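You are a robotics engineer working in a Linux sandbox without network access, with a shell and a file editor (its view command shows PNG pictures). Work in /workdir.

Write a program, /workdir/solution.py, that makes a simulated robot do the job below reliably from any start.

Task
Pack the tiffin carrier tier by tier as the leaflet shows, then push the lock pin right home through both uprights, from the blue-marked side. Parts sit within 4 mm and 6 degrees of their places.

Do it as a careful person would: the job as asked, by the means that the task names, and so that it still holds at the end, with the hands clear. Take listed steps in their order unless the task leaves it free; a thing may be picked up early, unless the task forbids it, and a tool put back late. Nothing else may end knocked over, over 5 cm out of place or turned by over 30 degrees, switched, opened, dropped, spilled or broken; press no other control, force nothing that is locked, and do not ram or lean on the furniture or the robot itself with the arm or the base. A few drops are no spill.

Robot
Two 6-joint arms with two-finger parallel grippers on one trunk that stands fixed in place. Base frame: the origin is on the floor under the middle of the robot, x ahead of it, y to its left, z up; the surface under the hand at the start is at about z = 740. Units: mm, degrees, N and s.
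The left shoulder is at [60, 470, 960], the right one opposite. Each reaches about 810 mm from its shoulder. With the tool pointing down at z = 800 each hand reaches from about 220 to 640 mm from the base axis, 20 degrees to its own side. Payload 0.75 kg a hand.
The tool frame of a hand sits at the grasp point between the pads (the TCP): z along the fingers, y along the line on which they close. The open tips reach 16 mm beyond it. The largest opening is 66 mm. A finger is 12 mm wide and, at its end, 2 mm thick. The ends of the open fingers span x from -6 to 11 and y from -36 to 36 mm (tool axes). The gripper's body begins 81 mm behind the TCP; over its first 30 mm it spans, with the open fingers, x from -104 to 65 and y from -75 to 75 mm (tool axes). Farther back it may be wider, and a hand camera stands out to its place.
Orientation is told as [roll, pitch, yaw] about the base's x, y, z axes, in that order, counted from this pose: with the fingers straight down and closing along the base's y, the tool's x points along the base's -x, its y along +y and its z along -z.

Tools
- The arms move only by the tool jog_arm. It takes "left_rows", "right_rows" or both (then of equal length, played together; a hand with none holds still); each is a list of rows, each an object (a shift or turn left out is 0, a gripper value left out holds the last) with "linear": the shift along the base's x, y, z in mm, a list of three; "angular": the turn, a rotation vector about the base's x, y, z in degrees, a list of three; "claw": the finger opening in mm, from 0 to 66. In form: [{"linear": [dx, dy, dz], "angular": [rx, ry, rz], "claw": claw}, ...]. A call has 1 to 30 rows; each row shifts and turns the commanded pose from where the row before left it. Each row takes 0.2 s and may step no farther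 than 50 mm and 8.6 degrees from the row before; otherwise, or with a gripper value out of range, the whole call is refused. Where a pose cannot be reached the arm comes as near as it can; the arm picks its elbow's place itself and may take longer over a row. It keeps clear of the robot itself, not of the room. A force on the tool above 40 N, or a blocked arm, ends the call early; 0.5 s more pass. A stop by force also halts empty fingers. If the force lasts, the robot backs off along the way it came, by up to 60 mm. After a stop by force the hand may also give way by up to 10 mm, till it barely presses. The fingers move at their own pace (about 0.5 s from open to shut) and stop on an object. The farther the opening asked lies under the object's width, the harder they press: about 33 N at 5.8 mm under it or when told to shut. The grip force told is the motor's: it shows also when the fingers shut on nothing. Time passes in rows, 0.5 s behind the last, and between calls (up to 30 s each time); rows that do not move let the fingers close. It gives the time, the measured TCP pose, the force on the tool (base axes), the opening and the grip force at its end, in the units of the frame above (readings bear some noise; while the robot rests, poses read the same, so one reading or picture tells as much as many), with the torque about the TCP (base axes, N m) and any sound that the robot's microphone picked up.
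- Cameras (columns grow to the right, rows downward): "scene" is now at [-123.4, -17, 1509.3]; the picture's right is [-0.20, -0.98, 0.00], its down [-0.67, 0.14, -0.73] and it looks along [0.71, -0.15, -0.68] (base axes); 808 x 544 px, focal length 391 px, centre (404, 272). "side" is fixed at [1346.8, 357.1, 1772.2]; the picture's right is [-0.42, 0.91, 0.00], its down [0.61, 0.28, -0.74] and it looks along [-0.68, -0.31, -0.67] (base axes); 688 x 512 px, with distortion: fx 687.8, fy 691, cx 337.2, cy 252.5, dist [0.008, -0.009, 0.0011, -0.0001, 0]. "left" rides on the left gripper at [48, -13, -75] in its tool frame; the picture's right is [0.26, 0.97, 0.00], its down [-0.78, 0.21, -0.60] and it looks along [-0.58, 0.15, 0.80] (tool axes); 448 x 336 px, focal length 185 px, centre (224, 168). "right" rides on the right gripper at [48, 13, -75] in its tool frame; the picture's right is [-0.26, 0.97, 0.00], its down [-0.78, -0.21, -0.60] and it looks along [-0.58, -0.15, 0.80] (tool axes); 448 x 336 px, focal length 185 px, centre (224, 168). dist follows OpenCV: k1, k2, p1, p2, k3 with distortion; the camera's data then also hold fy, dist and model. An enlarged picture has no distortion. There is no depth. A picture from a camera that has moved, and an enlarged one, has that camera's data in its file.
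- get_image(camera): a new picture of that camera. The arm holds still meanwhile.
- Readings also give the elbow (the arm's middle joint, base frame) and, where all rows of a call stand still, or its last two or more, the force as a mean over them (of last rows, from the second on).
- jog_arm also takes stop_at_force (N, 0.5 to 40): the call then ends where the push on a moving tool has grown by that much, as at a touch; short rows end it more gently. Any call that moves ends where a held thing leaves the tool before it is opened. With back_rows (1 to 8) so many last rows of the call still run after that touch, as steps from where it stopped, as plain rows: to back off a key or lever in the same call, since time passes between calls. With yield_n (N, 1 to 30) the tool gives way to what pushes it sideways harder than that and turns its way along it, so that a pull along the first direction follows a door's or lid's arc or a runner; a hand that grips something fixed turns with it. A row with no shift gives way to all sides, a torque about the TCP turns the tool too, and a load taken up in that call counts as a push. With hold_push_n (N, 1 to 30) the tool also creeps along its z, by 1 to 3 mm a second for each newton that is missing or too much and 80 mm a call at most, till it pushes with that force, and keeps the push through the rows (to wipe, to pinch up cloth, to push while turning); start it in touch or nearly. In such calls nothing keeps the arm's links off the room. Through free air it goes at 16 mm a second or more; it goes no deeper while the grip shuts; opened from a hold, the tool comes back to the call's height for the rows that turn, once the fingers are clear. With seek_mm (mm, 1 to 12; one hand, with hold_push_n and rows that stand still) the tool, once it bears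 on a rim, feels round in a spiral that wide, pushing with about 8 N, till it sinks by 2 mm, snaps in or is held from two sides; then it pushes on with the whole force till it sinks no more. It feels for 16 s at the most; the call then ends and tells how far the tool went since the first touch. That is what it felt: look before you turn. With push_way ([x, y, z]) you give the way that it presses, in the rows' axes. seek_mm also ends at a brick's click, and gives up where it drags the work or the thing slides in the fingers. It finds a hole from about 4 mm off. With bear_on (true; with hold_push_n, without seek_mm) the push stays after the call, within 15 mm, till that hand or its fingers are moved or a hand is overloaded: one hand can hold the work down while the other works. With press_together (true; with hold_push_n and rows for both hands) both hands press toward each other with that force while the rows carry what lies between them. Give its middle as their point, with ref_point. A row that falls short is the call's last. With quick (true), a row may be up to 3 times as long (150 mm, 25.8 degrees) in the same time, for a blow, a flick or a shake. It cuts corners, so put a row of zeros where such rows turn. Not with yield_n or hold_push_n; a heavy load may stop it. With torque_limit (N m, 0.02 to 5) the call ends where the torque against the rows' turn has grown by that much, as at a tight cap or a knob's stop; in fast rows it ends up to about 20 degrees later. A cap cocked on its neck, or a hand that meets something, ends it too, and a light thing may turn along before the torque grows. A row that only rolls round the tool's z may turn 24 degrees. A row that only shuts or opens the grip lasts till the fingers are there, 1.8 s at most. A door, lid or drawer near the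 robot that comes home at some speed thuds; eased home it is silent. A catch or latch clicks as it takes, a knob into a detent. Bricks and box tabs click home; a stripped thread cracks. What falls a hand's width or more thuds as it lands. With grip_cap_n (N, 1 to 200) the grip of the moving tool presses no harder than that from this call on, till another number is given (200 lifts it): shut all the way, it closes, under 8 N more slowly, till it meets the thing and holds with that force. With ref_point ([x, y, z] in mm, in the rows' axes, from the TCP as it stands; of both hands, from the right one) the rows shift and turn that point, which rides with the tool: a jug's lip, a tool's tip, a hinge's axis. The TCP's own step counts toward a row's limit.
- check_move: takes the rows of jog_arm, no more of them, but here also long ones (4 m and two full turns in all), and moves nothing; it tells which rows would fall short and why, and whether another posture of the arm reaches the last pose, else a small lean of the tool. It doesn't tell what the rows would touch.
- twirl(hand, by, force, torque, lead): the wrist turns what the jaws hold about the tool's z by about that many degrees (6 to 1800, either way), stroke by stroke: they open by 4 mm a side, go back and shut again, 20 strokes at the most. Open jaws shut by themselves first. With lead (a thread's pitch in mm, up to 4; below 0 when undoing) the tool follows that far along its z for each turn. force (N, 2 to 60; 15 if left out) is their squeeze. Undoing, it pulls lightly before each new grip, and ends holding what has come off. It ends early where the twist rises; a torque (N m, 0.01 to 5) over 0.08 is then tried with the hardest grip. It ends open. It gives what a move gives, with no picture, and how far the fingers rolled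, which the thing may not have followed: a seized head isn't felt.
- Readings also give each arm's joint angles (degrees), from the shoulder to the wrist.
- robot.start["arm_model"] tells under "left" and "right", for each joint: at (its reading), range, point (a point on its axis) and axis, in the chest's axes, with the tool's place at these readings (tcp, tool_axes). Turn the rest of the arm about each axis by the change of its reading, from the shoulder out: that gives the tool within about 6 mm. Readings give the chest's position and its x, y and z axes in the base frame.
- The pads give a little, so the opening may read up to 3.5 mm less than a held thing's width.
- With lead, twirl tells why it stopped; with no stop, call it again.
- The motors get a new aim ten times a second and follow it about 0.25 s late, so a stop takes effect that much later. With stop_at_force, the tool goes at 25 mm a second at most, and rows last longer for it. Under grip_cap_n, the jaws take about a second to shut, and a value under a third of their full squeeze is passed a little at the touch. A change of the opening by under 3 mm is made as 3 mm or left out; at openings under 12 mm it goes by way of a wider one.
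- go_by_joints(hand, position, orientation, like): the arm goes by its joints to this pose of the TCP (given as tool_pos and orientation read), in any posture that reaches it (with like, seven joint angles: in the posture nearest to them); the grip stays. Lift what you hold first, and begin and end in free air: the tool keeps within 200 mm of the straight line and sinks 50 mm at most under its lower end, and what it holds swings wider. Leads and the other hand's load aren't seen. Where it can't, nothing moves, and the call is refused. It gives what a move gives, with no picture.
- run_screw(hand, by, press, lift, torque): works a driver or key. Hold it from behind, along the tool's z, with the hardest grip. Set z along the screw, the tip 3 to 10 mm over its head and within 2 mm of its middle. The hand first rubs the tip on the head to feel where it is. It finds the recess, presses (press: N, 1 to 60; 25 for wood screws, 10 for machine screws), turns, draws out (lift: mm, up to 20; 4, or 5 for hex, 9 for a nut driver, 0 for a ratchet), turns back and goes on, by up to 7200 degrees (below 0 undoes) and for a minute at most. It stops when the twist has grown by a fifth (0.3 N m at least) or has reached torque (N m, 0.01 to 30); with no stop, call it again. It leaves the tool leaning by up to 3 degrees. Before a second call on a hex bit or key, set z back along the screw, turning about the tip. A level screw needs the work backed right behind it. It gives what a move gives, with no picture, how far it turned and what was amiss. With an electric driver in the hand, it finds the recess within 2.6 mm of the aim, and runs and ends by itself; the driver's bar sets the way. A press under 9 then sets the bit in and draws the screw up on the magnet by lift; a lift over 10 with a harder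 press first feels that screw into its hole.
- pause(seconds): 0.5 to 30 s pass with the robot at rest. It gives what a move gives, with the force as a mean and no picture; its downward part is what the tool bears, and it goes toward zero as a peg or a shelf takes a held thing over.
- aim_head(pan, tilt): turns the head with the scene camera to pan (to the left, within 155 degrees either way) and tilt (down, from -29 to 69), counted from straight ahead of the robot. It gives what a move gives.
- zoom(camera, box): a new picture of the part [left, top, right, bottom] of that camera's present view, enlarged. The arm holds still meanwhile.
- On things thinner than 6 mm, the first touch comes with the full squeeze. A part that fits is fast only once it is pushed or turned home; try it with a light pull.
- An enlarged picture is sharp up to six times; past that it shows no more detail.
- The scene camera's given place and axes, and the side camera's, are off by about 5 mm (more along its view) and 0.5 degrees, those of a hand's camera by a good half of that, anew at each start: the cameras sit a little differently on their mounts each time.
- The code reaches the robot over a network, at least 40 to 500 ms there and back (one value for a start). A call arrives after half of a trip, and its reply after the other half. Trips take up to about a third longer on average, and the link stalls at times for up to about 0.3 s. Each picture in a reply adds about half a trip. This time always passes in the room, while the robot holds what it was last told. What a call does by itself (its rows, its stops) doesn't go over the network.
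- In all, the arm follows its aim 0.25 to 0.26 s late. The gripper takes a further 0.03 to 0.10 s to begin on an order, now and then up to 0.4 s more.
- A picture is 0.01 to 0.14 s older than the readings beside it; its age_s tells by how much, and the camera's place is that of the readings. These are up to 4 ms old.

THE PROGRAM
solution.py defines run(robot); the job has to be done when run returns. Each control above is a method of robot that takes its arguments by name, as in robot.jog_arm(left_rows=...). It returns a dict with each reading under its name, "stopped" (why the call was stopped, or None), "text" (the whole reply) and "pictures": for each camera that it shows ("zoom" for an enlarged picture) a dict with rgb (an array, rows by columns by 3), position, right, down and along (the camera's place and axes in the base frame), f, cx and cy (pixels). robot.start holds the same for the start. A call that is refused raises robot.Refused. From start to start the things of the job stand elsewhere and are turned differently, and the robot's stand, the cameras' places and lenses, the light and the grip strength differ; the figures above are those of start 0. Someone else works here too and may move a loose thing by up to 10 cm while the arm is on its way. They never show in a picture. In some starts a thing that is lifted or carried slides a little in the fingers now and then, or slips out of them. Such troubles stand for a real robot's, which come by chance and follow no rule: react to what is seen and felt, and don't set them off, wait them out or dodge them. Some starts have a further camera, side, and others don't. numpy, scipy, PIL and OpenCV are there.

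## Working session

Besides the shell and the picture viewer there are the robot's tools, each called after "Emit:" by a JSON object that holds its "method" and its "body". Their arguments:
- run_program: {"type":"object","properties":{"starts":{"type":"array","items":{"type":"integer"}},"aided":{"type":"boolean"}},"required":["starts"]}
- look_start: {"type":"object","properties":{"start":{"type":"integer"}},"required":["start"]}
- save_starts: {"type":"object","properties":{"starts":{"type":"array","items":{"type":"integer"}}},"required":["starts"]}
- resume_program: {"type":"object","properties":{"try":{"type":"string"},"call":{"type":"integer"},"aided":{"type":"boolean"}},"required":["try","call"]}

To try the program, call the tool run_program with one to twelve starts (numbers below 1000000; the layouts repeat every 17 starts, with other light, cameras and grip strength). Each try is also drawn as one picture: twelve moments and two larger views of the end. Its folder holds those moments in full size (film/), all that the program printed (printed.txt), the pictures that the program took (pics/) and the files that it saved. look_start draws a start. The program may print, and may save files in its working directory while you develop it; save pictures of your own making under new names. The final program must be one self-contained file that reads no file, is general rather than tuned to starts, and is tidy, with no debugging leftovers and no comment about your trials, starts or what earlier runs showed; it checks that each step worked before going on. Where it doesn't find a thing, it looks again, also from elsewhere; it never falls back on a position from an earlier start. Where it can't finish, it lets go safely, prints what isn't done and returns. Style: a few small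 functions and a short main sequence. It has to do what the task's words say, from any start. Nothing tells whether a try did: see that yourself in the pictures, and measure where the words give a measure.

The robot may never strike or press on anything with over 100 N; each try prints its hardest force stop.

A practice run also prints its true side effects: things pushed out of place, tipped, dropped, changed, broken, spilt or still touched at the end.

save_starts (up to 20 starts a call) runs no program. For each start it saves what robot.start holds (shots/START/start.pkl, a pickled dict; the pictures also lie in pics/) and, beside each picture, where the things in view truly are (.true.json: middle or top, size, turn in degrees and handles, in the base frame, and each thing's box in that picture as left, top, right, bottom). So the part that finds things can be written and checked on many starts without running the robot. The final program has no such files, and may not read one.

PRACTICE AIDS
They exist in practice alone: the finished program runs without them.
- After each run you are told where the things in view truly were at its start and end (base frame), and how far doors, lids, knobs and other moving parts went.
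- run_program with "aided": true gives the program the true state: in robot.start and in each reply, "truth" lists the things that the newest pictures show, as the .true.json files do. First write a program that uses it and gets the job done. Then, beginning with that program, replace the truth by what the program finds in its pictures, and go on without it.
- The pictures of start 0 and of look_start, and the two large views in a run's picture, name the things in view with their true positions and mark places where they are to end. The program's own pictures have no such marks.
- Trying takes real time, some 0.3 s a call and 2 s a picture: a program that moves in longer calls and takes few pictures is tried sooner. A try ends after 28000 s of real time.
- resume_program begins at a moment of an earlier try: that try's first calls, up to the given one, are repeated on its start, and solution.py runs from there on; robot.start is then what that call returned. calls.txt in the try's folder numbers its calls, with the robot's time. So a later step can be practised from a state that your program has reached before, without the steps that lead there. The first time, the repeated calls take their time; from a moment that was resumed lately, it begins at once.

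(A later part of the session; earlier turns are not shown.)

```bash
cd /workdir && cat src/c_arm.py src/d_cell.py
```

```text
# ----------------------------------------------------------- arms and cameras

UPPER_ARM, FOREARM, WRIST = np.array([59.55, 0, 300]), 300.0, 199.7
FRICTION, FRICTION_PER_SAG = np.array([0.33, 0.42, 0.36, 0.15, 0.15, 0.35]), np.array([0, 0.28, 0.18, 0, 0, 0])
FLEX = np.array([1.2, 1.2, 1.2, 0.3, 0.3, 0.3])


def links(shoulder, joints):
    """The frames of the upper arm, forearm and wrist, and of the tool."""
    upper = pose(*shoulder, rz=joints[0]) @ pose(ry=joints[1])
    fore = upper @ pose(*UPPER_ARM, ry=joints[2] - 90)
    wrist = fore @ pose(FOREARM, rx=joints[3]) @ pose(ry=joints[4])
    return upper, fore, wrist, wrist @ pose(rx=joints[5]) @ pose(WRIST, ry=90)


def joints_for(shoulder, tools):
    """The joint angles for one tool pose or many; not a number where out of reach."""
    x, y, z = np.moveaxis(tools[..., :3, 3] - WRIST * tools[..., :3, 2] - shoulder, -1, 0)
    upper = norm(UPPER_ARM)
    with np.errstate(invalid='ignore'):
        bend = np.arccos((x * x + y * y + z * z - upper ** 2 - FOREARM ** 2) / (2 * upper * FOREARM))
    rise = np.arctan2(z, np.hypot(x, y)) + np.arctan2(FOREARM * np.sin(bend), upper + FOREARM * np.cos(bend))
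    swing, pitch, kink = np.arctan2(y, x), bend - rise, np.arctan2(UPPER_ARM[0], UPPER_ARM[2])
    fore = Rotation.from_euler('ZY', np.nan_to_num(np.stack([swing, pitch], -1)).reshape(-1, 2)).as_matrix()
    hand = np.swapaxes(fore.reshape(tools[..., :3, :3].shape), -1, -2) @ tools[..., :3, :3]
    return np.degrees(np.stack([swing, np.pi / 2 - kink - rise, bend + kink,
                                np.arctan2(hand[..., 1, 2], -hand[..., 2, 2]),
                                np.arccos(np.clip(hand[..., 0, 2], -1, 1)),
                                np.arctan2(hand[..., 0, 1], -hand[..., 0, 0])], -1))


def strain(joints, reserve=1.0):
    """How awkward a posture is; infinite near the joints' limits, a stretched elbow or a straight wrist."""
    low = np.array([-120, -80, 20, -110, 12, -173]) + reserve * np.array([0, 0, 14, 20, 10, 8])
    high = np.array([120, 69, 160, 110, 124, 173]) - reserve * np.array([0, 4, 10, 20, 6, 8])
    _, _, elbow, fore, _, roll = np.moveaxis(joints, -1, 0)
    cost = (np.maximum(60 - elbow, 0) / 15) ** 2 + (fore / 45) ** 2 + (roll / 160) ** 4
    return np.where(((joints > low) & (joints < high)).all(-1), cost, np.inf)


class Camera:
    """The head camera, or the one that rides on an arm."""

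    def __init__(self, name, robot, belief, arm=None):
        self.name, self.robot, self.belief, self.arm = name, robot, belief, arm
        data = robot.get_image(camera=name)['pictures'][name]
        self.lens = Picture(data)
        self.mount = inv(arm.reading) @ camera_pose(data) if arm else camera_pose(data)
        belief.reset(self, (2, 2, 3, 0.25, 0.25, 0.25) if arm else (4, 4, 7, 0.4, 0.4, 0.4))

    def pose(self):
        frame = self.mount @ pose(*self.belief[self])
        return self.arm.pose() @ frame if self.arm else frame

    def keys(self):
        return [self] + (self.arm.keys() if self.arm else [])

    def overview(self):
        return Picture(self.robot.get_image(camera=self.name)['pictures'][self.name])

    def zoom(self, low, high):
        """An enlarged picture that covers this box of pixels as far as it is in view."""
        size = self.lens.size
        low, high = np.clip(low, 0, size), np.clip(high, 0, size)
        half = size / 2 * np.clip(((high - low) / size).max(), 1 / 6, 0.99)
        middle = np.clip((low + high) / 2, half, size - half)
        box = np.r_[middle - half, middle + half].round(2).tolist()
        return Picture(self.robot.zoom(camera=self.name, box=box)['pictures']['zoom'])


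class Arm:
    """An arm that is aimed past its sag and friction. Its poses are true ones, as far as they are known."""

    def __init__(self, hand, robot, belief):
        self.hand, self.robot, self.belief = hand, robot, belief
        self.side = 1 if hand == 'left' else -1
        self.shoulder = np.array(robot.start['chest position']) + (60, 470 * self.side, 0)
        self.base, self.offsets, self.flex = self.keys()
        belief.reset(self.base, (4, 4, 4, 0.4, 0.4, 0.4))
        belief.reset(self.offsets, (0.6, 0.6, 0.7, 2.2, 2.2, 2.2))
        belief.reset(self.flex, FLEX)
        self.read(robot.start)
        self.restart()
        self.camera = Camera(hand, robot, belief, self)
        self.calibrated, self.origin, self.friction = False, None, FRICTION

    def keys(self):
        return [(self.hand, name) for name in ('base', 'offsets', 'flex')]

    def read(self, reply):
        tool = pose(*reply[self.hand + '_tool_pos'])
        tool[:3, :3] = Rotation.from_euler('xyz', reply[self.hand + '_orientation'], degrees=True).as_matrix()
        self.reading, self.opening = tool @ DOWN, reply[self.hand + '_grip_width']
        slack = np.linspace(0, 1.5, 4)[:, None] * (self.shoulder - position(tool)) / 700
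        options = joints_for(self.shoulder, poses(np.pad(slack, ((0, 0), (0, 3)))) @ self.reading)
        self.joints = options[np.isfinite(options).all(1).argmax()]

    def restart(self):
        """Take the robot's command to be the one that holds the arm where it is."""
        self.aim = links(self.shoulder, self.joints - self.sag(self.joints))[-1]
        self.way, self.trim = np.zeros(6), np.zeros(6)

    def sag(self, joints):
        upper, fore, wrist, tool = (frame[:3, :3] for frame in links(self.shoulder, joints))
        upper_load, fore_load, tool_load = np.cross([upper @ UPPER_ARM / 300, fore[:, 0], tool[:, 2]], (0, 0, -1))
        return np.array([0, upper[:, 1] @ (0.9 * upper_load + 0.62 * fore_load + 0.2 * tool_load),
                         fore[:, 1] @ (0.55 * fore_load + 0.2 * tool_load),
                         0.5 * fore[:, 0] @ tool_load, 0.35 * wrist[:, 1] @ tool_load, 0])

    def stand(self):
        return pose(*self.shoulder) @ pose(*self.belief[self.base])

    def pose_at(self, joints):
        return self.stand() @ links(np.zeros(3), joints + self.belief[self.offsets])[-1] @ pose(*self.belief[self.flex])

    def pose(self):
        return self.pose_at(self.joints)

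    def joints_at(self, tools):
        tools = inv(self.stand()) @ tools @ inv(pose(*self.belief[self.flex]))
        return joints_for(np.zeros(3), tools) - self.belief[self.offsets]

    def strain(self, tools, reserve=1.0):
        return strain(self.joints_at(tools), reserve)

    def within_reach(self, tool, reserve):
        """The tool pose, leaned towards the shoulder as far as need be."""
        x, y, _ = self.shoulder - position(tool)
        leans = poses(np.arange(40)[:, None] * np.array([0, 0, 0, -y, x, 0]) / np.hypot(x, y))
        leaned = pose(*position(tool)) @ leans @ pose(*-position(tool)) @ tool
        return leaned[np.isfinite(self.strain(leaned, reserve)).argmax()]

    def fingers(self):
        return hand_shape(round(self.opening), True)

    def shapes(self):
        """The gripper and the forearm, each with its pose."""
        return [(hand_shape(round(self.opening)), self.pose()), (forearm_shape(), links(self.shoulder, self.joints)[1])]

    def send(self, rows):
        for first in range(0, len(rows), 30):
            reply = self.robot.jog_arm(**{self.hand + '_rows': rows[first:first + 30]})
            self.read(reply)
            if reply['stopped'] or 'short by' in reply['text']:
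                self.read(self.robot.pause(seconds=0.5))
                self.restart()
                raise Trouble('the %s arm was stopped: %s' % (self.hand, reply['stopped'] or 'out of reach'))

    def follow(self, path, free=True):
        """Go through these postures, one to a row. In free air, learn from what is missed."""
        rows, last, start = [], self.joints, self.joints
        for joints in path:
            moved = abs(joints - last) > 0.06
            self.way, last = np.where(moved, np.sign(joints - last), self.way), np.where(moved, joints, last)
            sag = self.sag(joints)
            drag = self.way * (self.friction + FRICTION_PER_SAG * abs(sag))
            aim = links(self.shoulder, joints - sag + drag + self.trim)[-1]
            step = (twist(self.aim, aim).reshape(2, 3) @ self.aim[:3, :3].T)
            count = int(max(norm(step, axis=1) / (48, 8.3))) + 1
            rows += [{'linear': (step[0] / count).tolist(), 'angular': (step[1] / count).tolist()}] * count
            self.aim = aim
        self.send(rows + [{}, {}])
        missed, short = free * (path[-1] - self.joints), len(path) < 10
        self.trim = np.clip(self.trim + (0.4 if short else 0.6) * missed, -2, 2)
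        self.friction = np.clip(self.friction + 0.1 * short * missed * self.way, 0, 1.5)
        keep = np.exp(-norm(self.joints - start) / 60)
        self.belief.drift(self.flex, FLEX * np.sqrt(1 - keep ** 2), keep)

    def move(self, goal, step=10, free=True):
        """Take the tool straight to a pose; it leans where it could not get there otherwise.

        A short first step and a wait let joints that reverse catch up, or the tool would swerve.
        """
        fine = between(self.pose(), goal, 1.5)
        tools = [fine[0]] * 2 * (len(fine) > 2) + list(between(self.pose(), goal, step))
        path = self.joints_at(np.array([self.within_reach(tool, 0.2) for tool in tools]))
        if np.isinf(strain(path[-1], reserve=0)) or not np.isfinite(path).all():
            raise Trouble('the %s arm cannot reach that far' % self.hand)
        self.follow(path, free)

    def miss(self, goal, points=np.zeros((1, 3)), way=np.zeros(3)):
        """How far these points of the tool frame are from their goal; along the way it counts little."""
        gaps = apply(self.pose(), points) - apply(goal, points)
        return norm(gaps - 0.65 * np.outer(gaps @ way, way), axis=1).max()

    def settle(self, goal, tolerance, points=np.zeros((1, 3)), way=np.zeros(3), step=8):
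        for _ in range(4):
            if self.miss(goal, points, way) > tolerance:
                self.move(goal, step)

    def claw(self, opening):
        self.send([{'claw': float(opening)}, {}, {}])


def joint_path(start, end):
    """Postures a row apart, slowing down towards the end."""
    count = int(1.4 * (abs(end - start) / (3.5, 3, 4, 6, 6, 7)).max()) + 1
    return end + (start - end) * np.linspace(1, 0, count + 1)[1:, None] ** 1.4


# -------------------------------------------------------------------- looking

Attempt = namedtuple('Attempt', 'score fit pose spread')


class Cell:
    """The robot and all that it knows about the table."""

    def __init__(self, robot):
        self.robot, self.belief = robot, Belief()
        self.arms = [Arm(hand, robot, self.belief) for hand in ('left', 'right')]
        robot.aim_head(pan=0, tilt=50)
        self.head = Camera('scene', robot, self.belief)
        self.stock = [Part(kind, self.belief) for kind in KINDS for _ in range(kind.count)]
        self.frame, self.fences, self.view, self.stale = self.stock[0], np.zeros((0, 3)), None, True
        self.refuted, self.first_view = [], None

    def known(self, *kinds):
        return [part for part in self.stock if part.root().known and any(part.kind is kind for kind in kinds or KINDS)]

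    def loose(self, *kinds):
        return [part for part in self.known(*kinds) if not part.holder]

    def missing(self, kind):
        return [part for part in self.stock if part.kind is kind and not part.known]

    def packed(self, *kinds):
        return [part for kind in kinds for part in self.stock if part.kind is kind and part.root() is not part]

    def held(self, arm=None):
        return next((part for part in self.stock if part.holder in ([arm] if arm else self.arms)), None)

    def blockers(self, camera, part):
        shapes = [(other.shape, other.pose()) for other in self.known() if other is not part]
        for arm in self.arms:
            shapes += [(arm.fingers(), arm.pose())] if arm is camera.arm else arm.shapes()
        return [(shape, inv(camera.pose()) @ place) for shape, place in shapes]

    def relation(self, camera, part):
        """The part's pose before the camera, and the keys that it depends on."""
        return lambda: inv(camera.pose()) @ part.pose(), camera.keys() + part.keys()

    def spread(self, camera, part):
        predict, keys = self.relation(camera, part)
        return self.belief.spread(predict, keys) + fit_floor(predict()) + 0.15 * np.eye(6)

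    def picture(self, camera, parts):
        """An enlarged picture of wherever these parts may be."""
        pixels = []
        for part in parts:
            root = np.linalg.cholesky(self.spread(camera, part))
            frames = inv(camera.pose()) @ part.pose() @ poses(2.5 * np.r_[root.T, -root.T])
            pixels.append(camera.lens.project(apply(frames, part.shape.corners)).reshape(-1, 2))
        pixels = np.vstack(pixels)
        return camera.zoom(pixels.min(0) - 4, pixels.max(0) + 4)

    def fit(self, camera, picture, part, wider=0):
        spread = self.spread(camera, part) + np.diag(np.square(wider * part.freedom()))
        return fit_shape(picture, part.shape, inv(camera.pose()) @ part.pose(), spread, self.blockers(camera, part))

    def measure(self, camera, picture, part):
        """Update a part from a picture: True if it is seen, False if it is not there, None if hidden."""
        predict, keys = self.relation(camera, part)
        fit = self.fit(camera, picture, part)
        shown = fit.count
        if shown < 30:
            return None
        for wider in (6, 0, 9):
            if fit.score < GOOD_FIT:
                other = self.fit(camera, picture, part, wider)
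                fit = other if (other.score - fit.score) * np.sqrt(other.count) > 0.2 * wider else fit
        change = twist(predict(), fit.pose)
        jumped = change @ solve(self.spread(camera, part), change) > 30
        if fit.score < (GOOD_FIT if jumped else FAIR_FIT):
            return False if shown >= 60 else None
        if jumped:
            part.root().loosen(6 + norm(change[:3]), 6 + norm(change[3:]))
        self.belief.update(predict, keys, fit)
        return True

    def look(self, camera, *parts):
        picture = self.picture(camera, parts)
        return [self.measure(camera, picture, part) for part in parts]

    def calibrate(self, arm):
        """Find how a hand's camera sits, from its picture of the fingertips."""
        def predict():
            return inv(arm.camera.pose()) @ arm.pose()

        pixels = arm.camera.lens.project(apply(predict(), arm.fingers().points))
        picture = arm.camera.zoom(pixels.min(0) - 15, pixels.max(0) + 15)
        fit = fit_shape(picture, arm.fingers(), predict(), self.belief.spread(predict, [arm.camera]), [], solid=False)
        if fit.score > SURE_FIT:
            self.belief.update(predict, [arm.camera], fit)
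            arm.calibrated = True

    def attempt(self, camera, picture, part, start):
        """Fit a part from a guess. The score favours standing level and is zero for an unlikely fit."""
        tilted = lean(start) > 1
        spread = np.array([5, 5, 6, 5, 5, 4] if tilted else [5, 5, 0.2 if part.kind is FRAME else 4, 0.1, 0.1, 4])
        part.set(start, spread)
        fit = self.fit(camera, picture, part)
        found = camera.pose() @ fit.pose
        likely = fit.count >= (0.4 * len(part.shape.points) if camera.arm else 60) and abs(found - start)[2, 3] < 28
        part.lose()
        return Attempt(likely * (fit.score - 0.02 * tilted), fit, slid_to(found, camera.pose(), start[2, 3]), spread)

    def find(self, camera, part, places, rests=(0,)):
        """Try to find a part about one of these places on a line of sight: turned any way, tilted or fallen."""
        kind = part.kind
        middle = apply(inv(camera.pose()), places[-1:] + (0, 0, 0.4 * kind.shape.corners[:, 2].max()))[0]
        pixel, half = camera.lens.project(middle), 0.8 * (kind.shape.size + 40) * camera.lens.focal / middle[2]
        picture = camera.zoom(pixel - half, pixel + half)
        attempts = [self.attempt(camera, picture, part, start) for place, rest in product(places, rests)
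                    for start in sweep(picture, kind, camera.pose(), place, rest, self.blockers(camera, part))]
        for _ in range(3):
            attempts.sort(key=lambda attempt: -attempt.score)
            attempts += [self.attempt(camera, picture, part, best.pose) for best in attempts[:1]]
        best = max(attempts, key=lambda attempt: attempt.score, default=None)
        if not best or not self.credible(kind, best):
            return False
        part.set(best.pose if best.spread[3] > 1 else level(best.pose, best.pose[2, 3]), best.spread * (2, 2, 1, 1, 1, 2))
        self.belief.update(*self.relation(camera, part), best.fit)
        if kind is FRAME:
            self.face_blue(camera, picture)
        return True

    def credible(self, kind, find):
        """Whether a find is good enough and no known part. It takes more if it lies fallen or it was refuted before."""
        others = [other.pose() for other in self.known() if kind is not FRAME and other is not self.frame]
        refuted = any(apart(find.pose, other) < 60 for other in self.refuted)
        needed = SURE_FIT if refuted else (GOOD_FIT + SURE_FIT) / 2 if lean(find.pose) > FALLEN_LEAN else GOOD_FIT
        return find.score > needed and all(norm(twist(find.pose, other)[:3]) > 15 for other in others)

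    def refute(self, part):
        self.refuted.append(part.pose())
        part.lose()

    def face_blue(self, camera, picture):
        """Turn the frame's axes so that +x is the blue-marked side."""
        band = np.array([list(product([UPRIGHT_X], range(-6, 7, 2), range(140, 155, 2)))], float)
        blues = []
        for angle in (0, 180):
            points = apply(inv(camera.pose()) @ self.frame.pose() @ pose(rz=angle), band)
            red, _, blue = picture.sample(picture.rgb, points)[0].T
            blues.append(np.log((blue + 8) / (red + 8)).mean())
        if blues[1] > blues[0]:
            self.frame.set(self.frame.pose() @ pose(rz=180), 3 * self.frame.freedom())
            self.measure(camera, picture, self.frame)

    def places(self, camera, kind, spot, thorough):
        """Where a part may stand whose patch shows at that spot: on the table or, if thorough, on other things."""
        ray = position(camera.pose()) - spot
        rest = np.r_[spot[:2], TABLE + (0 if kind is FRAME else 5)]
        if not thorough:
            return rest[None]
        if kind is FRAME:
            return rest + np.outer((0, -30, -60, 30), ray * (1, 1, 0) / ray[2])
        top = 5 + (TIER_HEIGHT - 5) * len(self.packed(*TIERS))
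        stacked = rest + np.outer((max(top - 42, 0), top, 150), ray / ray[2])
        near = [place for place in stacked for frame in self.known(FRAME) if apart(pose(*place), frame.pose()) < 100]
        return np.array([rest, rest + 25 * ray / ray[2], *near])

    def find_all(self, camera, picture, kind, thorough=False):
        """Try the likeliest patches, coloured or strange; whether all parts of the kind are known then."""
        top = self.packed(*TIERS)[-1:] if kind is FRAME else []
        view = TableView(picture, camera.pose(), self.known(kind) if thorough else self.known())
        coloured = view.coloured(top[0].kind, top[0].pose()[2, 3] - TABLE) if top else view.coloured(kind, 0)
        handled = any(part.held_width for part in self.stock if part.kind is kind)
        strange = view.strange(kind, self.first_view) if kind.falls and handled and not thorough else ()
        for spots, rests, patience in ((strange, (0, *kind.falls), 4), (coloured, (0,), 6)):
            for spot in spots:
                if not self.missing(kind) or not patience:
                    break
                places = self.places(camera, kind, spot, thorough)
                patience -= not self.find(camera, self.missing(kind)[0], places, rests)
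        return not self.missing(kind)

    def survey(self):
        """Check the parts that lie loose, and look for those that are missing."""
        for part in self.loose():
            just_moved = part is self.frame and part.moves and not self.packed(GREEN)
            if just_moved or self.look(self.head, part) == [False]:
                self.find(self.head, part, part.foot()[None])
        picture = self.head.overview()
        for kind in filter(self.missing, KINDS):
            self.find_all(self.head, picture, kind)
        self.view = TableView(picture, self.head.pose(), self.known())
        self.first_view = self.first_view or self.view
        self.fences, self.stale = np.vstack([self.view.leaflet(), self.view.basket()]), False
```

```bash
cd /workdir && sed -n 1,300p src/e_task.py
```

```text
# ------------------------------------------------------------------- planning

# A seat is a pose on a holder (None is the table). The pauses are distances on the way in.
Seat = namedtuple('Seat', 'holder place pauses cost')
Plan = namedtuple('Plan', 'cost arm part grip seat')
BACK_OFF, LIFT, ABOVE_FRAME = 75, 25, UPRIGHT_TOP + 12
SEAT_Z = {GREEN.name: 4.0, YELLOW.name: 47.0, RED.name: 90.0, LID.name: 133.0}
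PIN_HOME = pose(UPRIGHT_X + 1.5 + PIN_HEAD, 0, HOLE_Z, rz=180)
PIN_CLEAR, PIN_BEFORE_HOLES, PIN_THROUGH = 176, (160, 22), 12
PIN_PAUSES = (PIN_CLEAR, 160, 147, 100, 50, 22, 10, 9)
LEAFLET = (GREEN, RICE, YELLOW, POT, RED, CURRY, LID, PIN)


def seat_pose(seat, part, distance=0):
    place = seat.holder.pose() @ seat.place if seat.holder else seat.place
    return place @ pose(x=-distance) if part.kind is PIN and seat.holder else pose(z=distance) @ place


def seats_for(cell, kind):
    """The free places for this kind of part. Those in a tier make up for half of that tier's offset."""
    if kind is PIN:
        return [Seat(cell.frame, PIN_HOME, PIN_PAUSES, 0)]
    if kind.name in SEAT_Z:
        holder, z = cell.frame, SEAT_Z[kind.name]
        places = [pose(z=z, rz=angle) for angle in range(0, 360, 15 if kind is LID else 180)]
    else:
        holder = cell.packed(*TIERS)[-1]
        z = SEAT_Z[holder.kind.name] + FLOOR_Z
        places = [pose(rz=angle) @ pose(0, BOX_KNOB_Y + 0.3, FLOOR_Z) for angle in (0, 180)]
    if kind is POT:
        places = [pose(x, y, FLOOR_Z, rz=angle) for x, y, angle in product((24, -24), (24, -24), range(0, 360, 15))]
    halfway = pose(*position(inv(holder.pose()) @ cell.frame.pose())[:2] / 2)
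    entry = ABOVE_FRAME - z
    pauses = (entry, entry - 20, 14) if kind in TIERS else (entry, 48, 22)
    taken = [position(inv(holder.pose()) @ part.pose()) for part in cell.packed(kind)]
    free = [place for place in places if all(norm(position(place) - other) > 20 for other in taken)]
    return [Seat(holder, halfway @ place, pauses, 0) for place in free]


def table_seats(cell, part, cost, rest=0, movable=()):
    """Free places on the bare table, with any heading, the cheapest first."""
    room = cell.view.room([part, *movable], obstacles(cell, part, *movable))
    places = TableView.GRID[::4, ::4][room[::4, ::4] > part.kind.blob[0]]
    if not len(places):
        return []
    frames = poses([(*place, TABLE, 0, 0, angle) for place in places for angle in range(-180, 180, 15)])
    frames = frames @ part.shape.resting(rest)
    outline = part.shape.points[::len(part.shape.points) // 80]
    gaps = room[cell.view.cells(apply(frames, outline))].min(1)
    costs = np.where(gaps > 8, cost(frames) + (np.maximum(20 - gaps, 0) / 9) ** 2, np.inf)
    order = np.argsort(costs)[:np.isfinite(costs).sum()]
    return [Seat(None, frames[i], (40, 20), costs[i]) for i in np.r_[order[:100], order[100::len(order) // 600 + 1]]]


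def obstacles(cell, *ignored):
    """Points on all things but these parts."""
    return np.vstack([cell.fences] + [apply(part.pose(), part.shape.points)
                                      for part in cell.known() if part not in ignored])


def clearance(arm, tool, opening, points):
    """The room that the gripper and forearm have from the points, the boards and the robot's trunk."""
    hand = hand_shape(round(opening))
    near = apply(inv(tool), points)
    near = near[(abs(near - (-25, 0, -110)) < (115, 100, 150)).all(1)]
    _, fore, _, _ = links(arm.shoulder, np.nan_to_num(arm.joints_at(tool)))
    along = apply(inv(fore), points)
    along[:, 0] -= np.clip(along[:, 0], 0, FOREARM)
    x, _, z = apply(tool, hand.corners[hand.corners[:, 2] < 0]).min(0)
    return min(hand.distance(near), norm(along, axis=1).min(initial=np.inf) - 40, z - TABLE - 9, x - TRUNK_X)


def crowding(arm, tools, opening, points):
    """A cost for too little room at these tool poses."""
    room = 10
    for tool in tools:
        room = min(room, clearance(arm, tool, opening, points))
        if room < 1:
            return np.inf
    return ((10 - room) / 3.5) ** 2


def backed_off(tools, distance):
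    """Tool poses drawn back so far, midway between straight up and along the fingers, in the plane of the pads."""
    way = (0, 0, 1) - tools[..., :3, 2] - tools[..., 2:3, 1] * tools[..., :3, 1]
    return poses(np.concatenate([distance * way / norm(way, axis=-1, keepdims=True), 0 * way], -1)) @ tools


def taking_strain(arm, tools):
    """The strain of taking a part with these tool poses; the edge of the arm's range is the last resort."""
    def total(reserve):
        at, lifted, backed = (arm.strain(stage, reserve)
                              for stage in (tools, pose(z=LIFT) @ tools, backed_off(tools, BACK_OFF)))
        return np.maximum(at, lifted) + 0.2 * backed

    return np.minimum(total(1), total(0.3) + 6)


def taking_crowding(plan, points):
    tools = [backed_off(plan.part.pose() @ plan.grip.tool, distance) for distance in (0, 30, BACK_OFF)]
    return crowding(plan.arm, tools + [pose(z=70) @ tools[-1]], plan.grip.width + 16, points)


def putting_crowding(plan, points):
    entry, near, home = (seat_pose(plan.seat, plan.part, distance) @ plan.grip.tool
                         for distance in plan.seat.pauses[:2] + (0,))
    tools = [home, *between(home, near, 28), *between(near, plan.arm.within_reach(entry, 0.7), 40)]
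    return crowding(plan.arm, tools, plan.grip.width + 10, points)


def options(arm, part, seats, taking):
    """All plans within this arm's reach; their cost leaves out the room around the hand."""
    in_hand = taking and part.holder is arm
    grips = part.kind.grips + part.kind.fallen_grips * part.fallen
    if in_hand:
        grips = [Grip(inv(part.pose()) @ arm.pose(), part.held_width, 0)]
    tools, _, costs = map(np.array, zip(*grips))
    if taking and not in_hand:
        costs = costs + taking_strain(arm, part.pose() @ tools)
    usable = np.flatnonzero(np.isfinite(costs))
    if not seats or not len(usable):
        return []
    costs = costs[usable, None] + [seat.cost for seat in seats]
    for share in (0, 1):
        ends = np.array([seat_pose(seat, part, seat.pauses[1] * share) for seat in seats])
        costs = costs + arm.strain(ends @ tools[usable, None], reserve=0.4 if in_hand else 1) / 2
    return [Plan(costs[g, s], arm, part, grips[usable[g]], seats[s]) for g, s in np.argwhere(np.isfinite(costs))]


def choose(cell, parts, seats, arms=None, taking=True):
    """The least awkward way to take one of the parts to one of the seats, or None."""
    plans = [plan for part in parts for arm in arms or ([part.holder] if part.holder else cell.arms)
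             for plan in options(arm, part, seats, taking)]
    points = {part: obstacles(cell, part) for part in parts}
    best, limit, known = None, np.inf, {}
    for plan in sorted(plans, key=lambda plan: plan.cost):
        cost = plan.cost
        if cost > limit:
            break
        ends = [(taking_crowding, plan.part.pose())] * (taking and not plan.part.holder)
        for crowded, place in ends + [(putting_crowding, seat_pose(plan.seat, plan.part))]:
            key = crowded, plan.arm, plan.part, ((place @ plan.grip.tool).round(2) + 0).tobytes()
            if cost < limit:
                known[key] = known[key] if key in known else crowded(plan, points[plan.part])
                cost += known[key]
        if cost < limit:
            best, limit = plan._replace(cost=cost), cost - 0.1
    return best


def aside(cell, parts, cost, rests=(0,)):
    """The best way to put one of the parts on a free spot of the table, or None."""
    plans = [choose(cell, [part], table_seats(cell, part, cost, rest)) for part, rest in product(parts, rests)]
    return min(filter(None, plans), key=lambda plan: plan.cost, default=None)


def out_of_way(cell, parts, frame):
    """The best way to stand one of the parts well off this place of the frame, yet near it."""
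    return aside(cell, parts, lambda frames: np.where(apart(frames, frame) < 170, np.inf,
                                                      ((apart(frames, frame) - 260) / 80) ** 2))


def frame_cost(cell, frames):
    """How hard packing is with the frame here: both arms have to reach it, the right one its blue side."""
    left, right = (apart(frames, arm.stand()) for arm in cell.arms)
    turned = abs((heading(frames) + 105 + 180) % 360 - 180)
    pin_entry_x = (frames @ pose(x=260))[..., 0, 3]
    excess = [(left - 580) / 25, (right - 525) / 25, (turned - 15) / 12, (205 - pin_entry_x) / 12]
    return (np.maximum(excess, 0) ** 2).sum(0)


def frame_plan(cell):
    """A move towards having the empty frame where it is easy to pack, or None if it can stay."""
    def in_way(frames):
        return np.array([apart(frames, part.pose()) < 85 + part.shape.radius for part in small])

    frame, held, small = cell.frame, cell.held(), cell.known(RICE, CURRY, POT)
    stands = frame is not held and lean(frame.pose()) < 2
    worth = frame_cost(cell, frame.pose()) - 2 - 2 * frame.moves if stands else np.inf
    if worth < 0:
        return None
    if frame is not held:
        seats = table_seats(cell, frame, lambda frames: frame_cost(cell, frames) + 1.5 * in_way(frames).sum(0),
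                            movable=small)
        if not seats or seats[0].cost > worth:
            return None
        blocking = [held] if held else [part for part, blocks in zip(small, in_way(seats[0].place)) if blocks]
        plan = out_of_way(cell, blocking, seats[0].place)
        if plan or held:
            return plan
    seats = table_seats(cell, frame, lambda frames: frame_cost(cell, frames))
    return choose(cell, [frame], [seat for seat in seats if seat.cost < worth])


def righting_plan(cell, parts):
    """The way to tip a fallen part until it sinks onto its foot, or else to lay it with its knob towards an arm."""
    def cost(frames):
        middle, knob = (np.array([apart(frames @ pose(z=z), arm.stand()) for arm in cell.arms]) for z in (0, 100))
        return (((middle - 430) / 80) ** 2 + (knob - middle + 100) / 40).min(0)

    return next(filter(None, (aside(cell, parts, cost, (rest, -rest)) for rest in (38, 90, 145))), None)


def packing_plan(cell, kind):
    """The way to pack one more of this kind: straight, or by way of the table for another hand or grip."""
    def second_move(frames):
        costs = [plan.cost + taking_strain(plan.arm, frames @ plan.grip.tool) for plan in seconds]
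        return np.where(apart(frames, cell.frame.pose()) < 150, np.inf, np.min(costs, axis=0))

    loose = cell.loose(kind)
    parts = [cell.held()] if cell.held() else [part for part in loose if in_frame(cell, part.pose())] or loose
    if all(part.fallen for part in parts):
        return righting_plan(cell, parts)
    parts, seats = [part for part in parts if not part.fallen], seats_for(cell, kind)
    straight = choose(cell, parts, seats)
    if straight and straight.cost < 5:
        return straight
    seconds = list(filter(None, (choose(cell, parts[:1], seats, [arm], taking=False) for arm in cell.arms)))
    detour = aside(cell, parts, second_move) if seconds else None
    if detour and (not straight or detour.cost + 2 + 3 * detour.part.moves < straight.cost):
        return detour
    return straight


def next_plan(cell, kind):
    held = cell.held()
    plan = None if cell.packed(GREEN) else frame_plan(cell)
    if not plan and held and held.kind is not kind:
        return out_of_way(cell, [held], cell.frame.pose())
    return plan or packing_plan(cell, kind)


# --------------------------------------------------------------------- moving

def in_frame(cell, place, reach=70):
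    return cell.frame.known and not cell.frame.holder and apart(place, cell.frame.pose()) < reach


def pin_gap(cell, part):
    """How far from home a pin is whose head lies about in line with the holes; infinite for anything else."""
    if not part or part.kind is not PIN or not cell.frame.known:
        return np.inf
    x, y, z = position(inv(cell.frame.pose() @ PIN_HOME) @ part.pose())
    return -x if x < 20 and np.hypot(y, z) < 30 else np.inf


def withdraw(cell, arm, lift=0):
    """Draw the hand and its load straight out of the frame; anywhere else, just lift them so far."""
    part = cell.held(arm)
    way = np.array([0.0, 0, lift])
    if in_frame(cell, arm.pose(), 110):
        lowest = part.foot()[2] if part else arm.pose()[2, 3] - FINGER_Z
        way[2] = max(lift, TABLE + ABOVE_FRAME - lowest)
    if pin_gap(cell, part) < PIN_CLEAR:
        way = position(cell.frame.pose() @ PIN_HOME @ pose(-PIN_CLEAR)) - position(part.pose())
    if norm(way) > 8:
        arm.move(pose(*way) @ arm.pose(), step=6, free=False)


def raised(arm, tool, height):
    """The tool pose moved up so high, drawn in towards the shoulder as far as need be."""
    inward = np.r_[arm.shoulder[:2] - position(tool)[:2], 0]
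    for share in (0, 0.02, 0.04, 0.06, 0.09, 0.12, 0.16, 0.2, 0.25, -0.1, -0.2):
        high = pose(*share * inward) @ pose(z=max(TABLE + height - tool[2, 3], 0)) @ tool
        if np.isfinite(arm.strain(high, reserve=0.3)):
            return high
    return tool


def arch(arm, goal, height):
    """Postures that go straight up, across at that height, and straight down to the goal."""
    up, over = raised(arm, arm.pose(), height), raised(arm, goal, height)
    path = np.vstack([arm.joints_at(between(arm.pose(), up, 20)), joint_path(*arm.joints_at(np.array([up, over]))),
                      arm.joints_at(between(over, goal, 20))])
    return path[np.isfinite(path).all(1)]


def tightness(cell, arm, path, opening):
    """A cost for the room that the hand and its load lack along a path."""
    part = cell.held(arm)
    points, cost = obstacles(cell, part), 0
    for joints in path:
        tool = arm.pose_at(joints)
        room = clearance(arm, tool, opening, points)
        if part:
            near = apply(inv(tool @ inv(arm.pose()) @ part.pose()), points)
            room = min(room, part.shape.distance(near[norm(near, axis=1) < part.shape.size + 25]))
        cost += max(22 - room, 0) + 5 * max(3 - room, 0)
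    return cost


def travel(cell, arm, goal, opening=None):
    """Go to a tool pose in the lowest arch that clears all things, with the other arm parked."""
    if np.isinf(arm.strain(goal, reserve=0)):
        raise Trouble('the %s arm cannot reach that far' % arm.hand)
    withdraw(cell, arm)
    best, least = None, np.inf
    for height in (100, 140, 190, 240, 280, 320) if cell.frame.known else (320,):
```

```bash
cd /workdir && sed -n 301,600p src/e_task.py
```

```text
        if 0.15 * height < least:
            path = arch(arm, goal, height)
            cost = 0.15 * height + tightness(cell, arm, path, max(opening or 0, arm.opening))
            if cost < least:
                best, least = path, cost
    arm.follow(best)
    if opening:
        arm.claw(opening)


def park(cell, arm):
    """Take an arm out of the head camera's way; with a load, to above where that came from."""
    goal = pose(210, 600 * arm.side, TABLE + 350, rz=40 * arm.side) @ pose(ry=-10) @ DOWN
    if cell.held(arm):
        goal = raised(arm, arm.origin, 240 if in_frame(cell, arm.origin, 200) else 150)
    if arm.miss(goal) > 40:
        travel(cell, arm, goal)


# -------------------------------------------------------- taking and putting

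def gripped(arm, part):
    """Whether the fingers have closed on something as wide as the part."""
    return max(1, part.held_width - 5) < arm.opening < part.held_width + 6


def check_hold(cell, part):
    """Measure how a part lies in the hand, where it may have slid."""
    for shift, cameras in ((0.5, [part.holder.camera]), (4, [part.holder.camera, cell.head])):
        part.loosen(shift, 2.5 * shift)
        if gripped(part.holder, part) and any([cell.look(camera, part)[0] for camera in cameras]):
            return
    raise Trouble('the %s is not seen in the hand' % part.kind.name)


def reach_for(cell, arm, part, grip, distance, tolerance):
    """Look at a part from the hand, then go to that distance from the grip on it."""
    part.loosen(0.3, 0.3)
    if cell.look(arm.camera, part) != [True]:
        cell.refute(part)
        raise Trouble('the %s is not under the hand' % part.kind.name)
    arm.settle(backed_off(part.pose() @ grip.tool, distance), tolerance)


def pick(cell, arm, part, grip):
    """Take a part. Fingers that meet something wider try again higher up; those that meet nothing, deeper."""
    part.held_width, wide, back = grip.width, grip.width + 16, 0
    park(cell, cell.arms[arm is cell.arms[0]])
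    travel(cell, arm, backed_off(part.pose() @ grip.tool, BACK_OFF), opening=wide)
    if not arm.calibrated:
        cell.calibrate(arm)
    for distance in (35, 0):
        reach_for(cell, arm, part, grip, distance, 3)
    for _ in range(3):
        reach_for(cell, arm, part, grip, back, 1.6)
        arm.claw(0)
        if gripped(arm, part):
            arm.origin = arm.pose()
            part.set(part.pose(), 2, holder=arm)
            if pin_gap(cell, part) > PIN_THROUGH:
                withdraw(cell, arm, LIFT)
            return check_hold(cell, part)
        back += 1.7 if arm.opening > grip.width else -1.7
        arm.claw(wide)
    raise Trouble('the %s cannot be gripped' % part.kind.name)


def tool_for(arm, part, seat, distance):
    return seat_pose(seat, part, distance) @ inv(part.pose()) @ arm.pose()


def watch(cell, arm, part, seat, shift):
    """Measure the part against the frame and its top tier, which may all have shifted that much."""
    marks = [cell.frame] + cell.packed(*TIERS)[-1:] if seat.holder else []
    for thing in marks[:1] + [part]:
        thing.loosen(shift, 1.5 * shift)
    things = marks + [part]
    for thing, *seen in zip(things, cell.look(arm.camera, *things), cell.look(cell.head, *things)):
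        if marks and not any(seen) and (thing is part or False in seen):
            raise Trouble('the %s is not where it was expected' % thing.kind.name)


def line_up(cell, arm, part, seat, distance, tolerance):
    """Bring the held part to a point on its way in, looking until it is there or is seen to push the carrier.

    Tells whether it came near enough.
    """
    start = seat_pose(seat, part)
    for look in range(5):
        goal, points = tool_for(arm, part, seat, distance), apply(inv(arm.pose()) @ part.pose(), part.shape.corners[::7])
        way = position(seat_pose(seat, part, 1)) - position(seat_pose(seat, part))
        miss = arm.miss(goal, points, way)
        if miss < 1.3 * tolerance or look == 4 or np.isinf(arm.strain(goal, reserve=0.1)):
            return miss < 3 * tolerance
        arm.settle(goal, tolerance, points, way, step=2.5 if part.kind is PIN else 6)
        watch(cell, arm, part, seat, 0.3)
        if apart(seat_pose(seat, part), start) > 4.5:
            return False


def seated(part, seat, sideways, along):
    off = twist(seat_pose(seat, part), part.pose()) * part.kind.freedom
    if part.kind is PIN:
        return abs(off[0]) < 0.6 * along and norm(off[1:3]) < 4 and norm(off[3:]) < 2.5
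    return norm(off[:2]) < sideways and abs(off[2]) < along and norm(off[3:5]) < along and abs(off[5]) < 4.5


def bedded(part, seat):
    """The part's pose, laid flat on its seat."""
    return seat_pose(seat, part) @ level(inv(seat_pose(seat, part)) @ part.pose(), 0)


def go_home(cell, arm, part, seat):
    """Go the last stretch, with another go if the part sticks. The pin is pushed; the others are eased in.

    Tells whether the part hangs so close over its seat that it will sink flat onto it.
    """
    for goes_left in (2, 1, 0):
        line_up(cell, arm, part, seat, seat.pauses[-1], 1.2)
        arm.move(tool_for(arm, part, seat, -4 if part.kind is PIN else 2), step=2.5, free=part.kind is not PIN)
        watch(cell, arm, part, seat, 1)
        if seated(part, seat, sideways=6, along=3.5 if part.kind is PIN and goes_left else 8):
            return part.kind is not PIN and line_up(cell, arm, part, seat, 2.5, 1.0)
        arm.move(tool_for(arm, part, seat, seat.pauses[-1]), step=4, free=False)
    raise Trouble('the %s does not go home' % part.kind.name)


def let_go(cell, arm, part):
    """Open as wide as there is room, and lift the hand off the part."""
    points = obstacles(cell, part)
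    openings = [min(part.held_width + spare, 66) for spare in (18, 14, 10, 7)]
    arm.claw(next((wide for wide in openings if clearance(arm, arm.pose(), wide, points) > 2.5), openings[-1]))
    clear = backed_off(arm.pose(), 45) if part.fallen else pose(z=45) @ arm.pose()
    if part.kind is FRAME or part.fallen and lean(part.pose()) < FALLEN_LEAN:
        part.set(level(part.pose(), TABLE), (6 if part.fallen else 2.5) * FLAT)
    else:
        part.set(part.pose(), 2.5)
    part.moves += 1
    arm.move(clear, step=5, free=False)


def set_down(cell, arm, part, seat):
    """Stand the held part on the table."""
    cell.stale = True
    travel(cell, arm, arm.within_reach(tool_for(arm, part, seat, seat.pauses[0]), 0.7))
    for distance in (seat.pauses[1], seat.pauses[1] / 2, -2.5):
        watch(cell, arm, part, seat, 1.5)
        arm.move(tool_for(arm, part, seat, distance), step=4, free=distance > 0)
    let_go(cell, arm, part)
    watch(cell, arm, part, seat, 1)


def bring_in(cell, arm, part, seat):
    """Carry the held part to the carrier and lead it most of the way in."""
    def entry(higher):
        return arm.within_reach(pose(z=higher) @ tool_for(arm, part, seat, seat.pauses[0]), 0.7)

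    travel(cell, arm, entry(30 if part.kind is PIN else 0))
    check_hold(cell, part)
    watch(cell, arm, part, seat, 0.5)
    arm.settle(entry(0), 3)
    for distance in seat.pauses[1:-1]:
        if not line_up(cell, arm, part, seat, distance, 1 if part.kind is PIN and distance in PIN_BEFORE_HOLES else 2):
            raise Trouble('the %s cannot be lined up' % part.kind.name)


def put_in(cell, arm, part, seat):
    """Pack the held part. It counts as packed once it is seen in its seat with the hand off it."""
    if pin_gap(cell, part) > PIN_THROUGH:
        bring_in(cell, arm, part, seat)
    sinks_flat = go_home(cell, arm, part, seat)
    let_go(cell, arm, part)
    if sinks_flat:
        part.set(bedded(part, seat), 2.5 * FLAT)
    watch(cell, arm, part, seat, 0.7)
    if not seated(part, seat, sideways=min(2.1 + 0.3 * part.moves, 3.2), along=3.5):
        raise Trouble('the %s is not seated' % part.kind.name)
    part.set(part.pose() if part.kind is PIN else bedded(part, seat), 0.8 * FLAT, seat.holder)


def unload(cell, part):
    """Free the hand without a drop: on a free spot of the table, else where the part came from."""
    arm = part.holder
    if arm.opening < 1:
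        return part.lose()
    plan = cell.view and out_of_way(cell, [part], cell.frame.pose())
    if plan:
        return set_down(cell, arm, part, plan.seat)
    cell.stale = True
    travel(cell, arm, pose(z=LIFT) @ arm.origin)
    arm.move(arm.origin, step=4, free=False)
    let_go(cell, arm, part)


# ------------------------------------------------------------------- the task

def regroup(cell):
    """Make sure of what is in the hand, take the arms aside and look over the table."""
    if cell.held():
        try:
            check_hold(cell, cell.held())
        except Trouble:
            unload(cell, cell.held())
    for arm in cell.arms:
        park(cell, arm)
    cell.survey()


def search_for(cell, kind):
    """Look closely for missing parts: with the head, then with the free hands from above the table."""
    if cell.find_all(cell.head, cell.head.overview(), kind, thorough=True):
        return
    for arm in [arm for arm in cell.arms[::-1] if not cell.held(arm)]:
        for x, y in ((300, 430), (450, 430), (430, 130), (300, 130)):
            lookout = pose(x, y * arm.side, TABLE + 290, rz=-20 * arm.side) @ DOWN
            travel(cell, arm, arm.within_reach(lookout, 0.7), opening=60)
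            if cell.find_all(arm.camera, arm.camera.overview(), kind, thorough=True):
                return park(cell, arm)
        park(cell, arm)
    raise Stuck('a %s is nowhere to be seen' % kind.name)


def step(cell, kind):
    """Take or put one part, on the way to having one more of this kind packed."""
    if cell.stale:
        regroup(cell)
    for needed in filter(cell.missing, (FRAME, kind)):
        search_for(cell, needed)
    plan = next_plan(cell, kind)
    if not plan:
        if cell.held():
            unload(cell, cell.held())
        else:
            cell.refute(cell.loose(kind)[0])
        raise Trouble('there is no way to pack the %s' % kind.name)
    if not plan.part.holder:
        pick(cell, plan.arm, plan.part, plan.grip)
    else:
        (put_in if plan.seat.holder else set_down)(cell, plan.arm, plan.part, plan.seat)


def pack(cell, kind):
    """Pack all parts of a kind, looking anew after any trouble."""
    patience = 6 + 2 * kind.count
    for _ in range(50):
        try:
            step(cell, kind)
        except (Trouble, cell.robot.Refused) as trouble:
            print('Looking again:', trouble)
            cell.stale, patience = True, patience - 1
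        if len(cell.packed(kind)) == kind.count:
            return
        if not patience:
            break
    raise Stuck('packing the %s did not work out' % kind.name)


def stand_clear(cell):
    """Set down what is still in a hand and take both arms aside."""
    for _ in range(3):
        try:
            if cell.held():
                unload(cell, cell.held())
            for arm in cell.arms:
                park(cell, arm)
            return
        except (Trouble, cell.robot.Refused) as trouble:
            print('While standing clear:', trouble)


def report(cell):
    undone = [kind.name for kind in LEAFLET if len(cell.packed(kind)) < kind.count]
    if undone:
        print('Not packed:', ', '.join(undone))
    elif False in cell.look(cell.head, cell.frame, *cell.packed(LID, PIN)):
        print('The carrier was packed and locked, but does not look so at the end.')
    else:
        print('The carrier is packed and locked.')


def run(robot):
    cell = Cell(robot)
    try:
        for kind in LEAFLET:
            pack(cell, kind)
    except Stuck as reason:
        print('Giving up:', reason)
    stand_clear(cell)
    report(cell)
```

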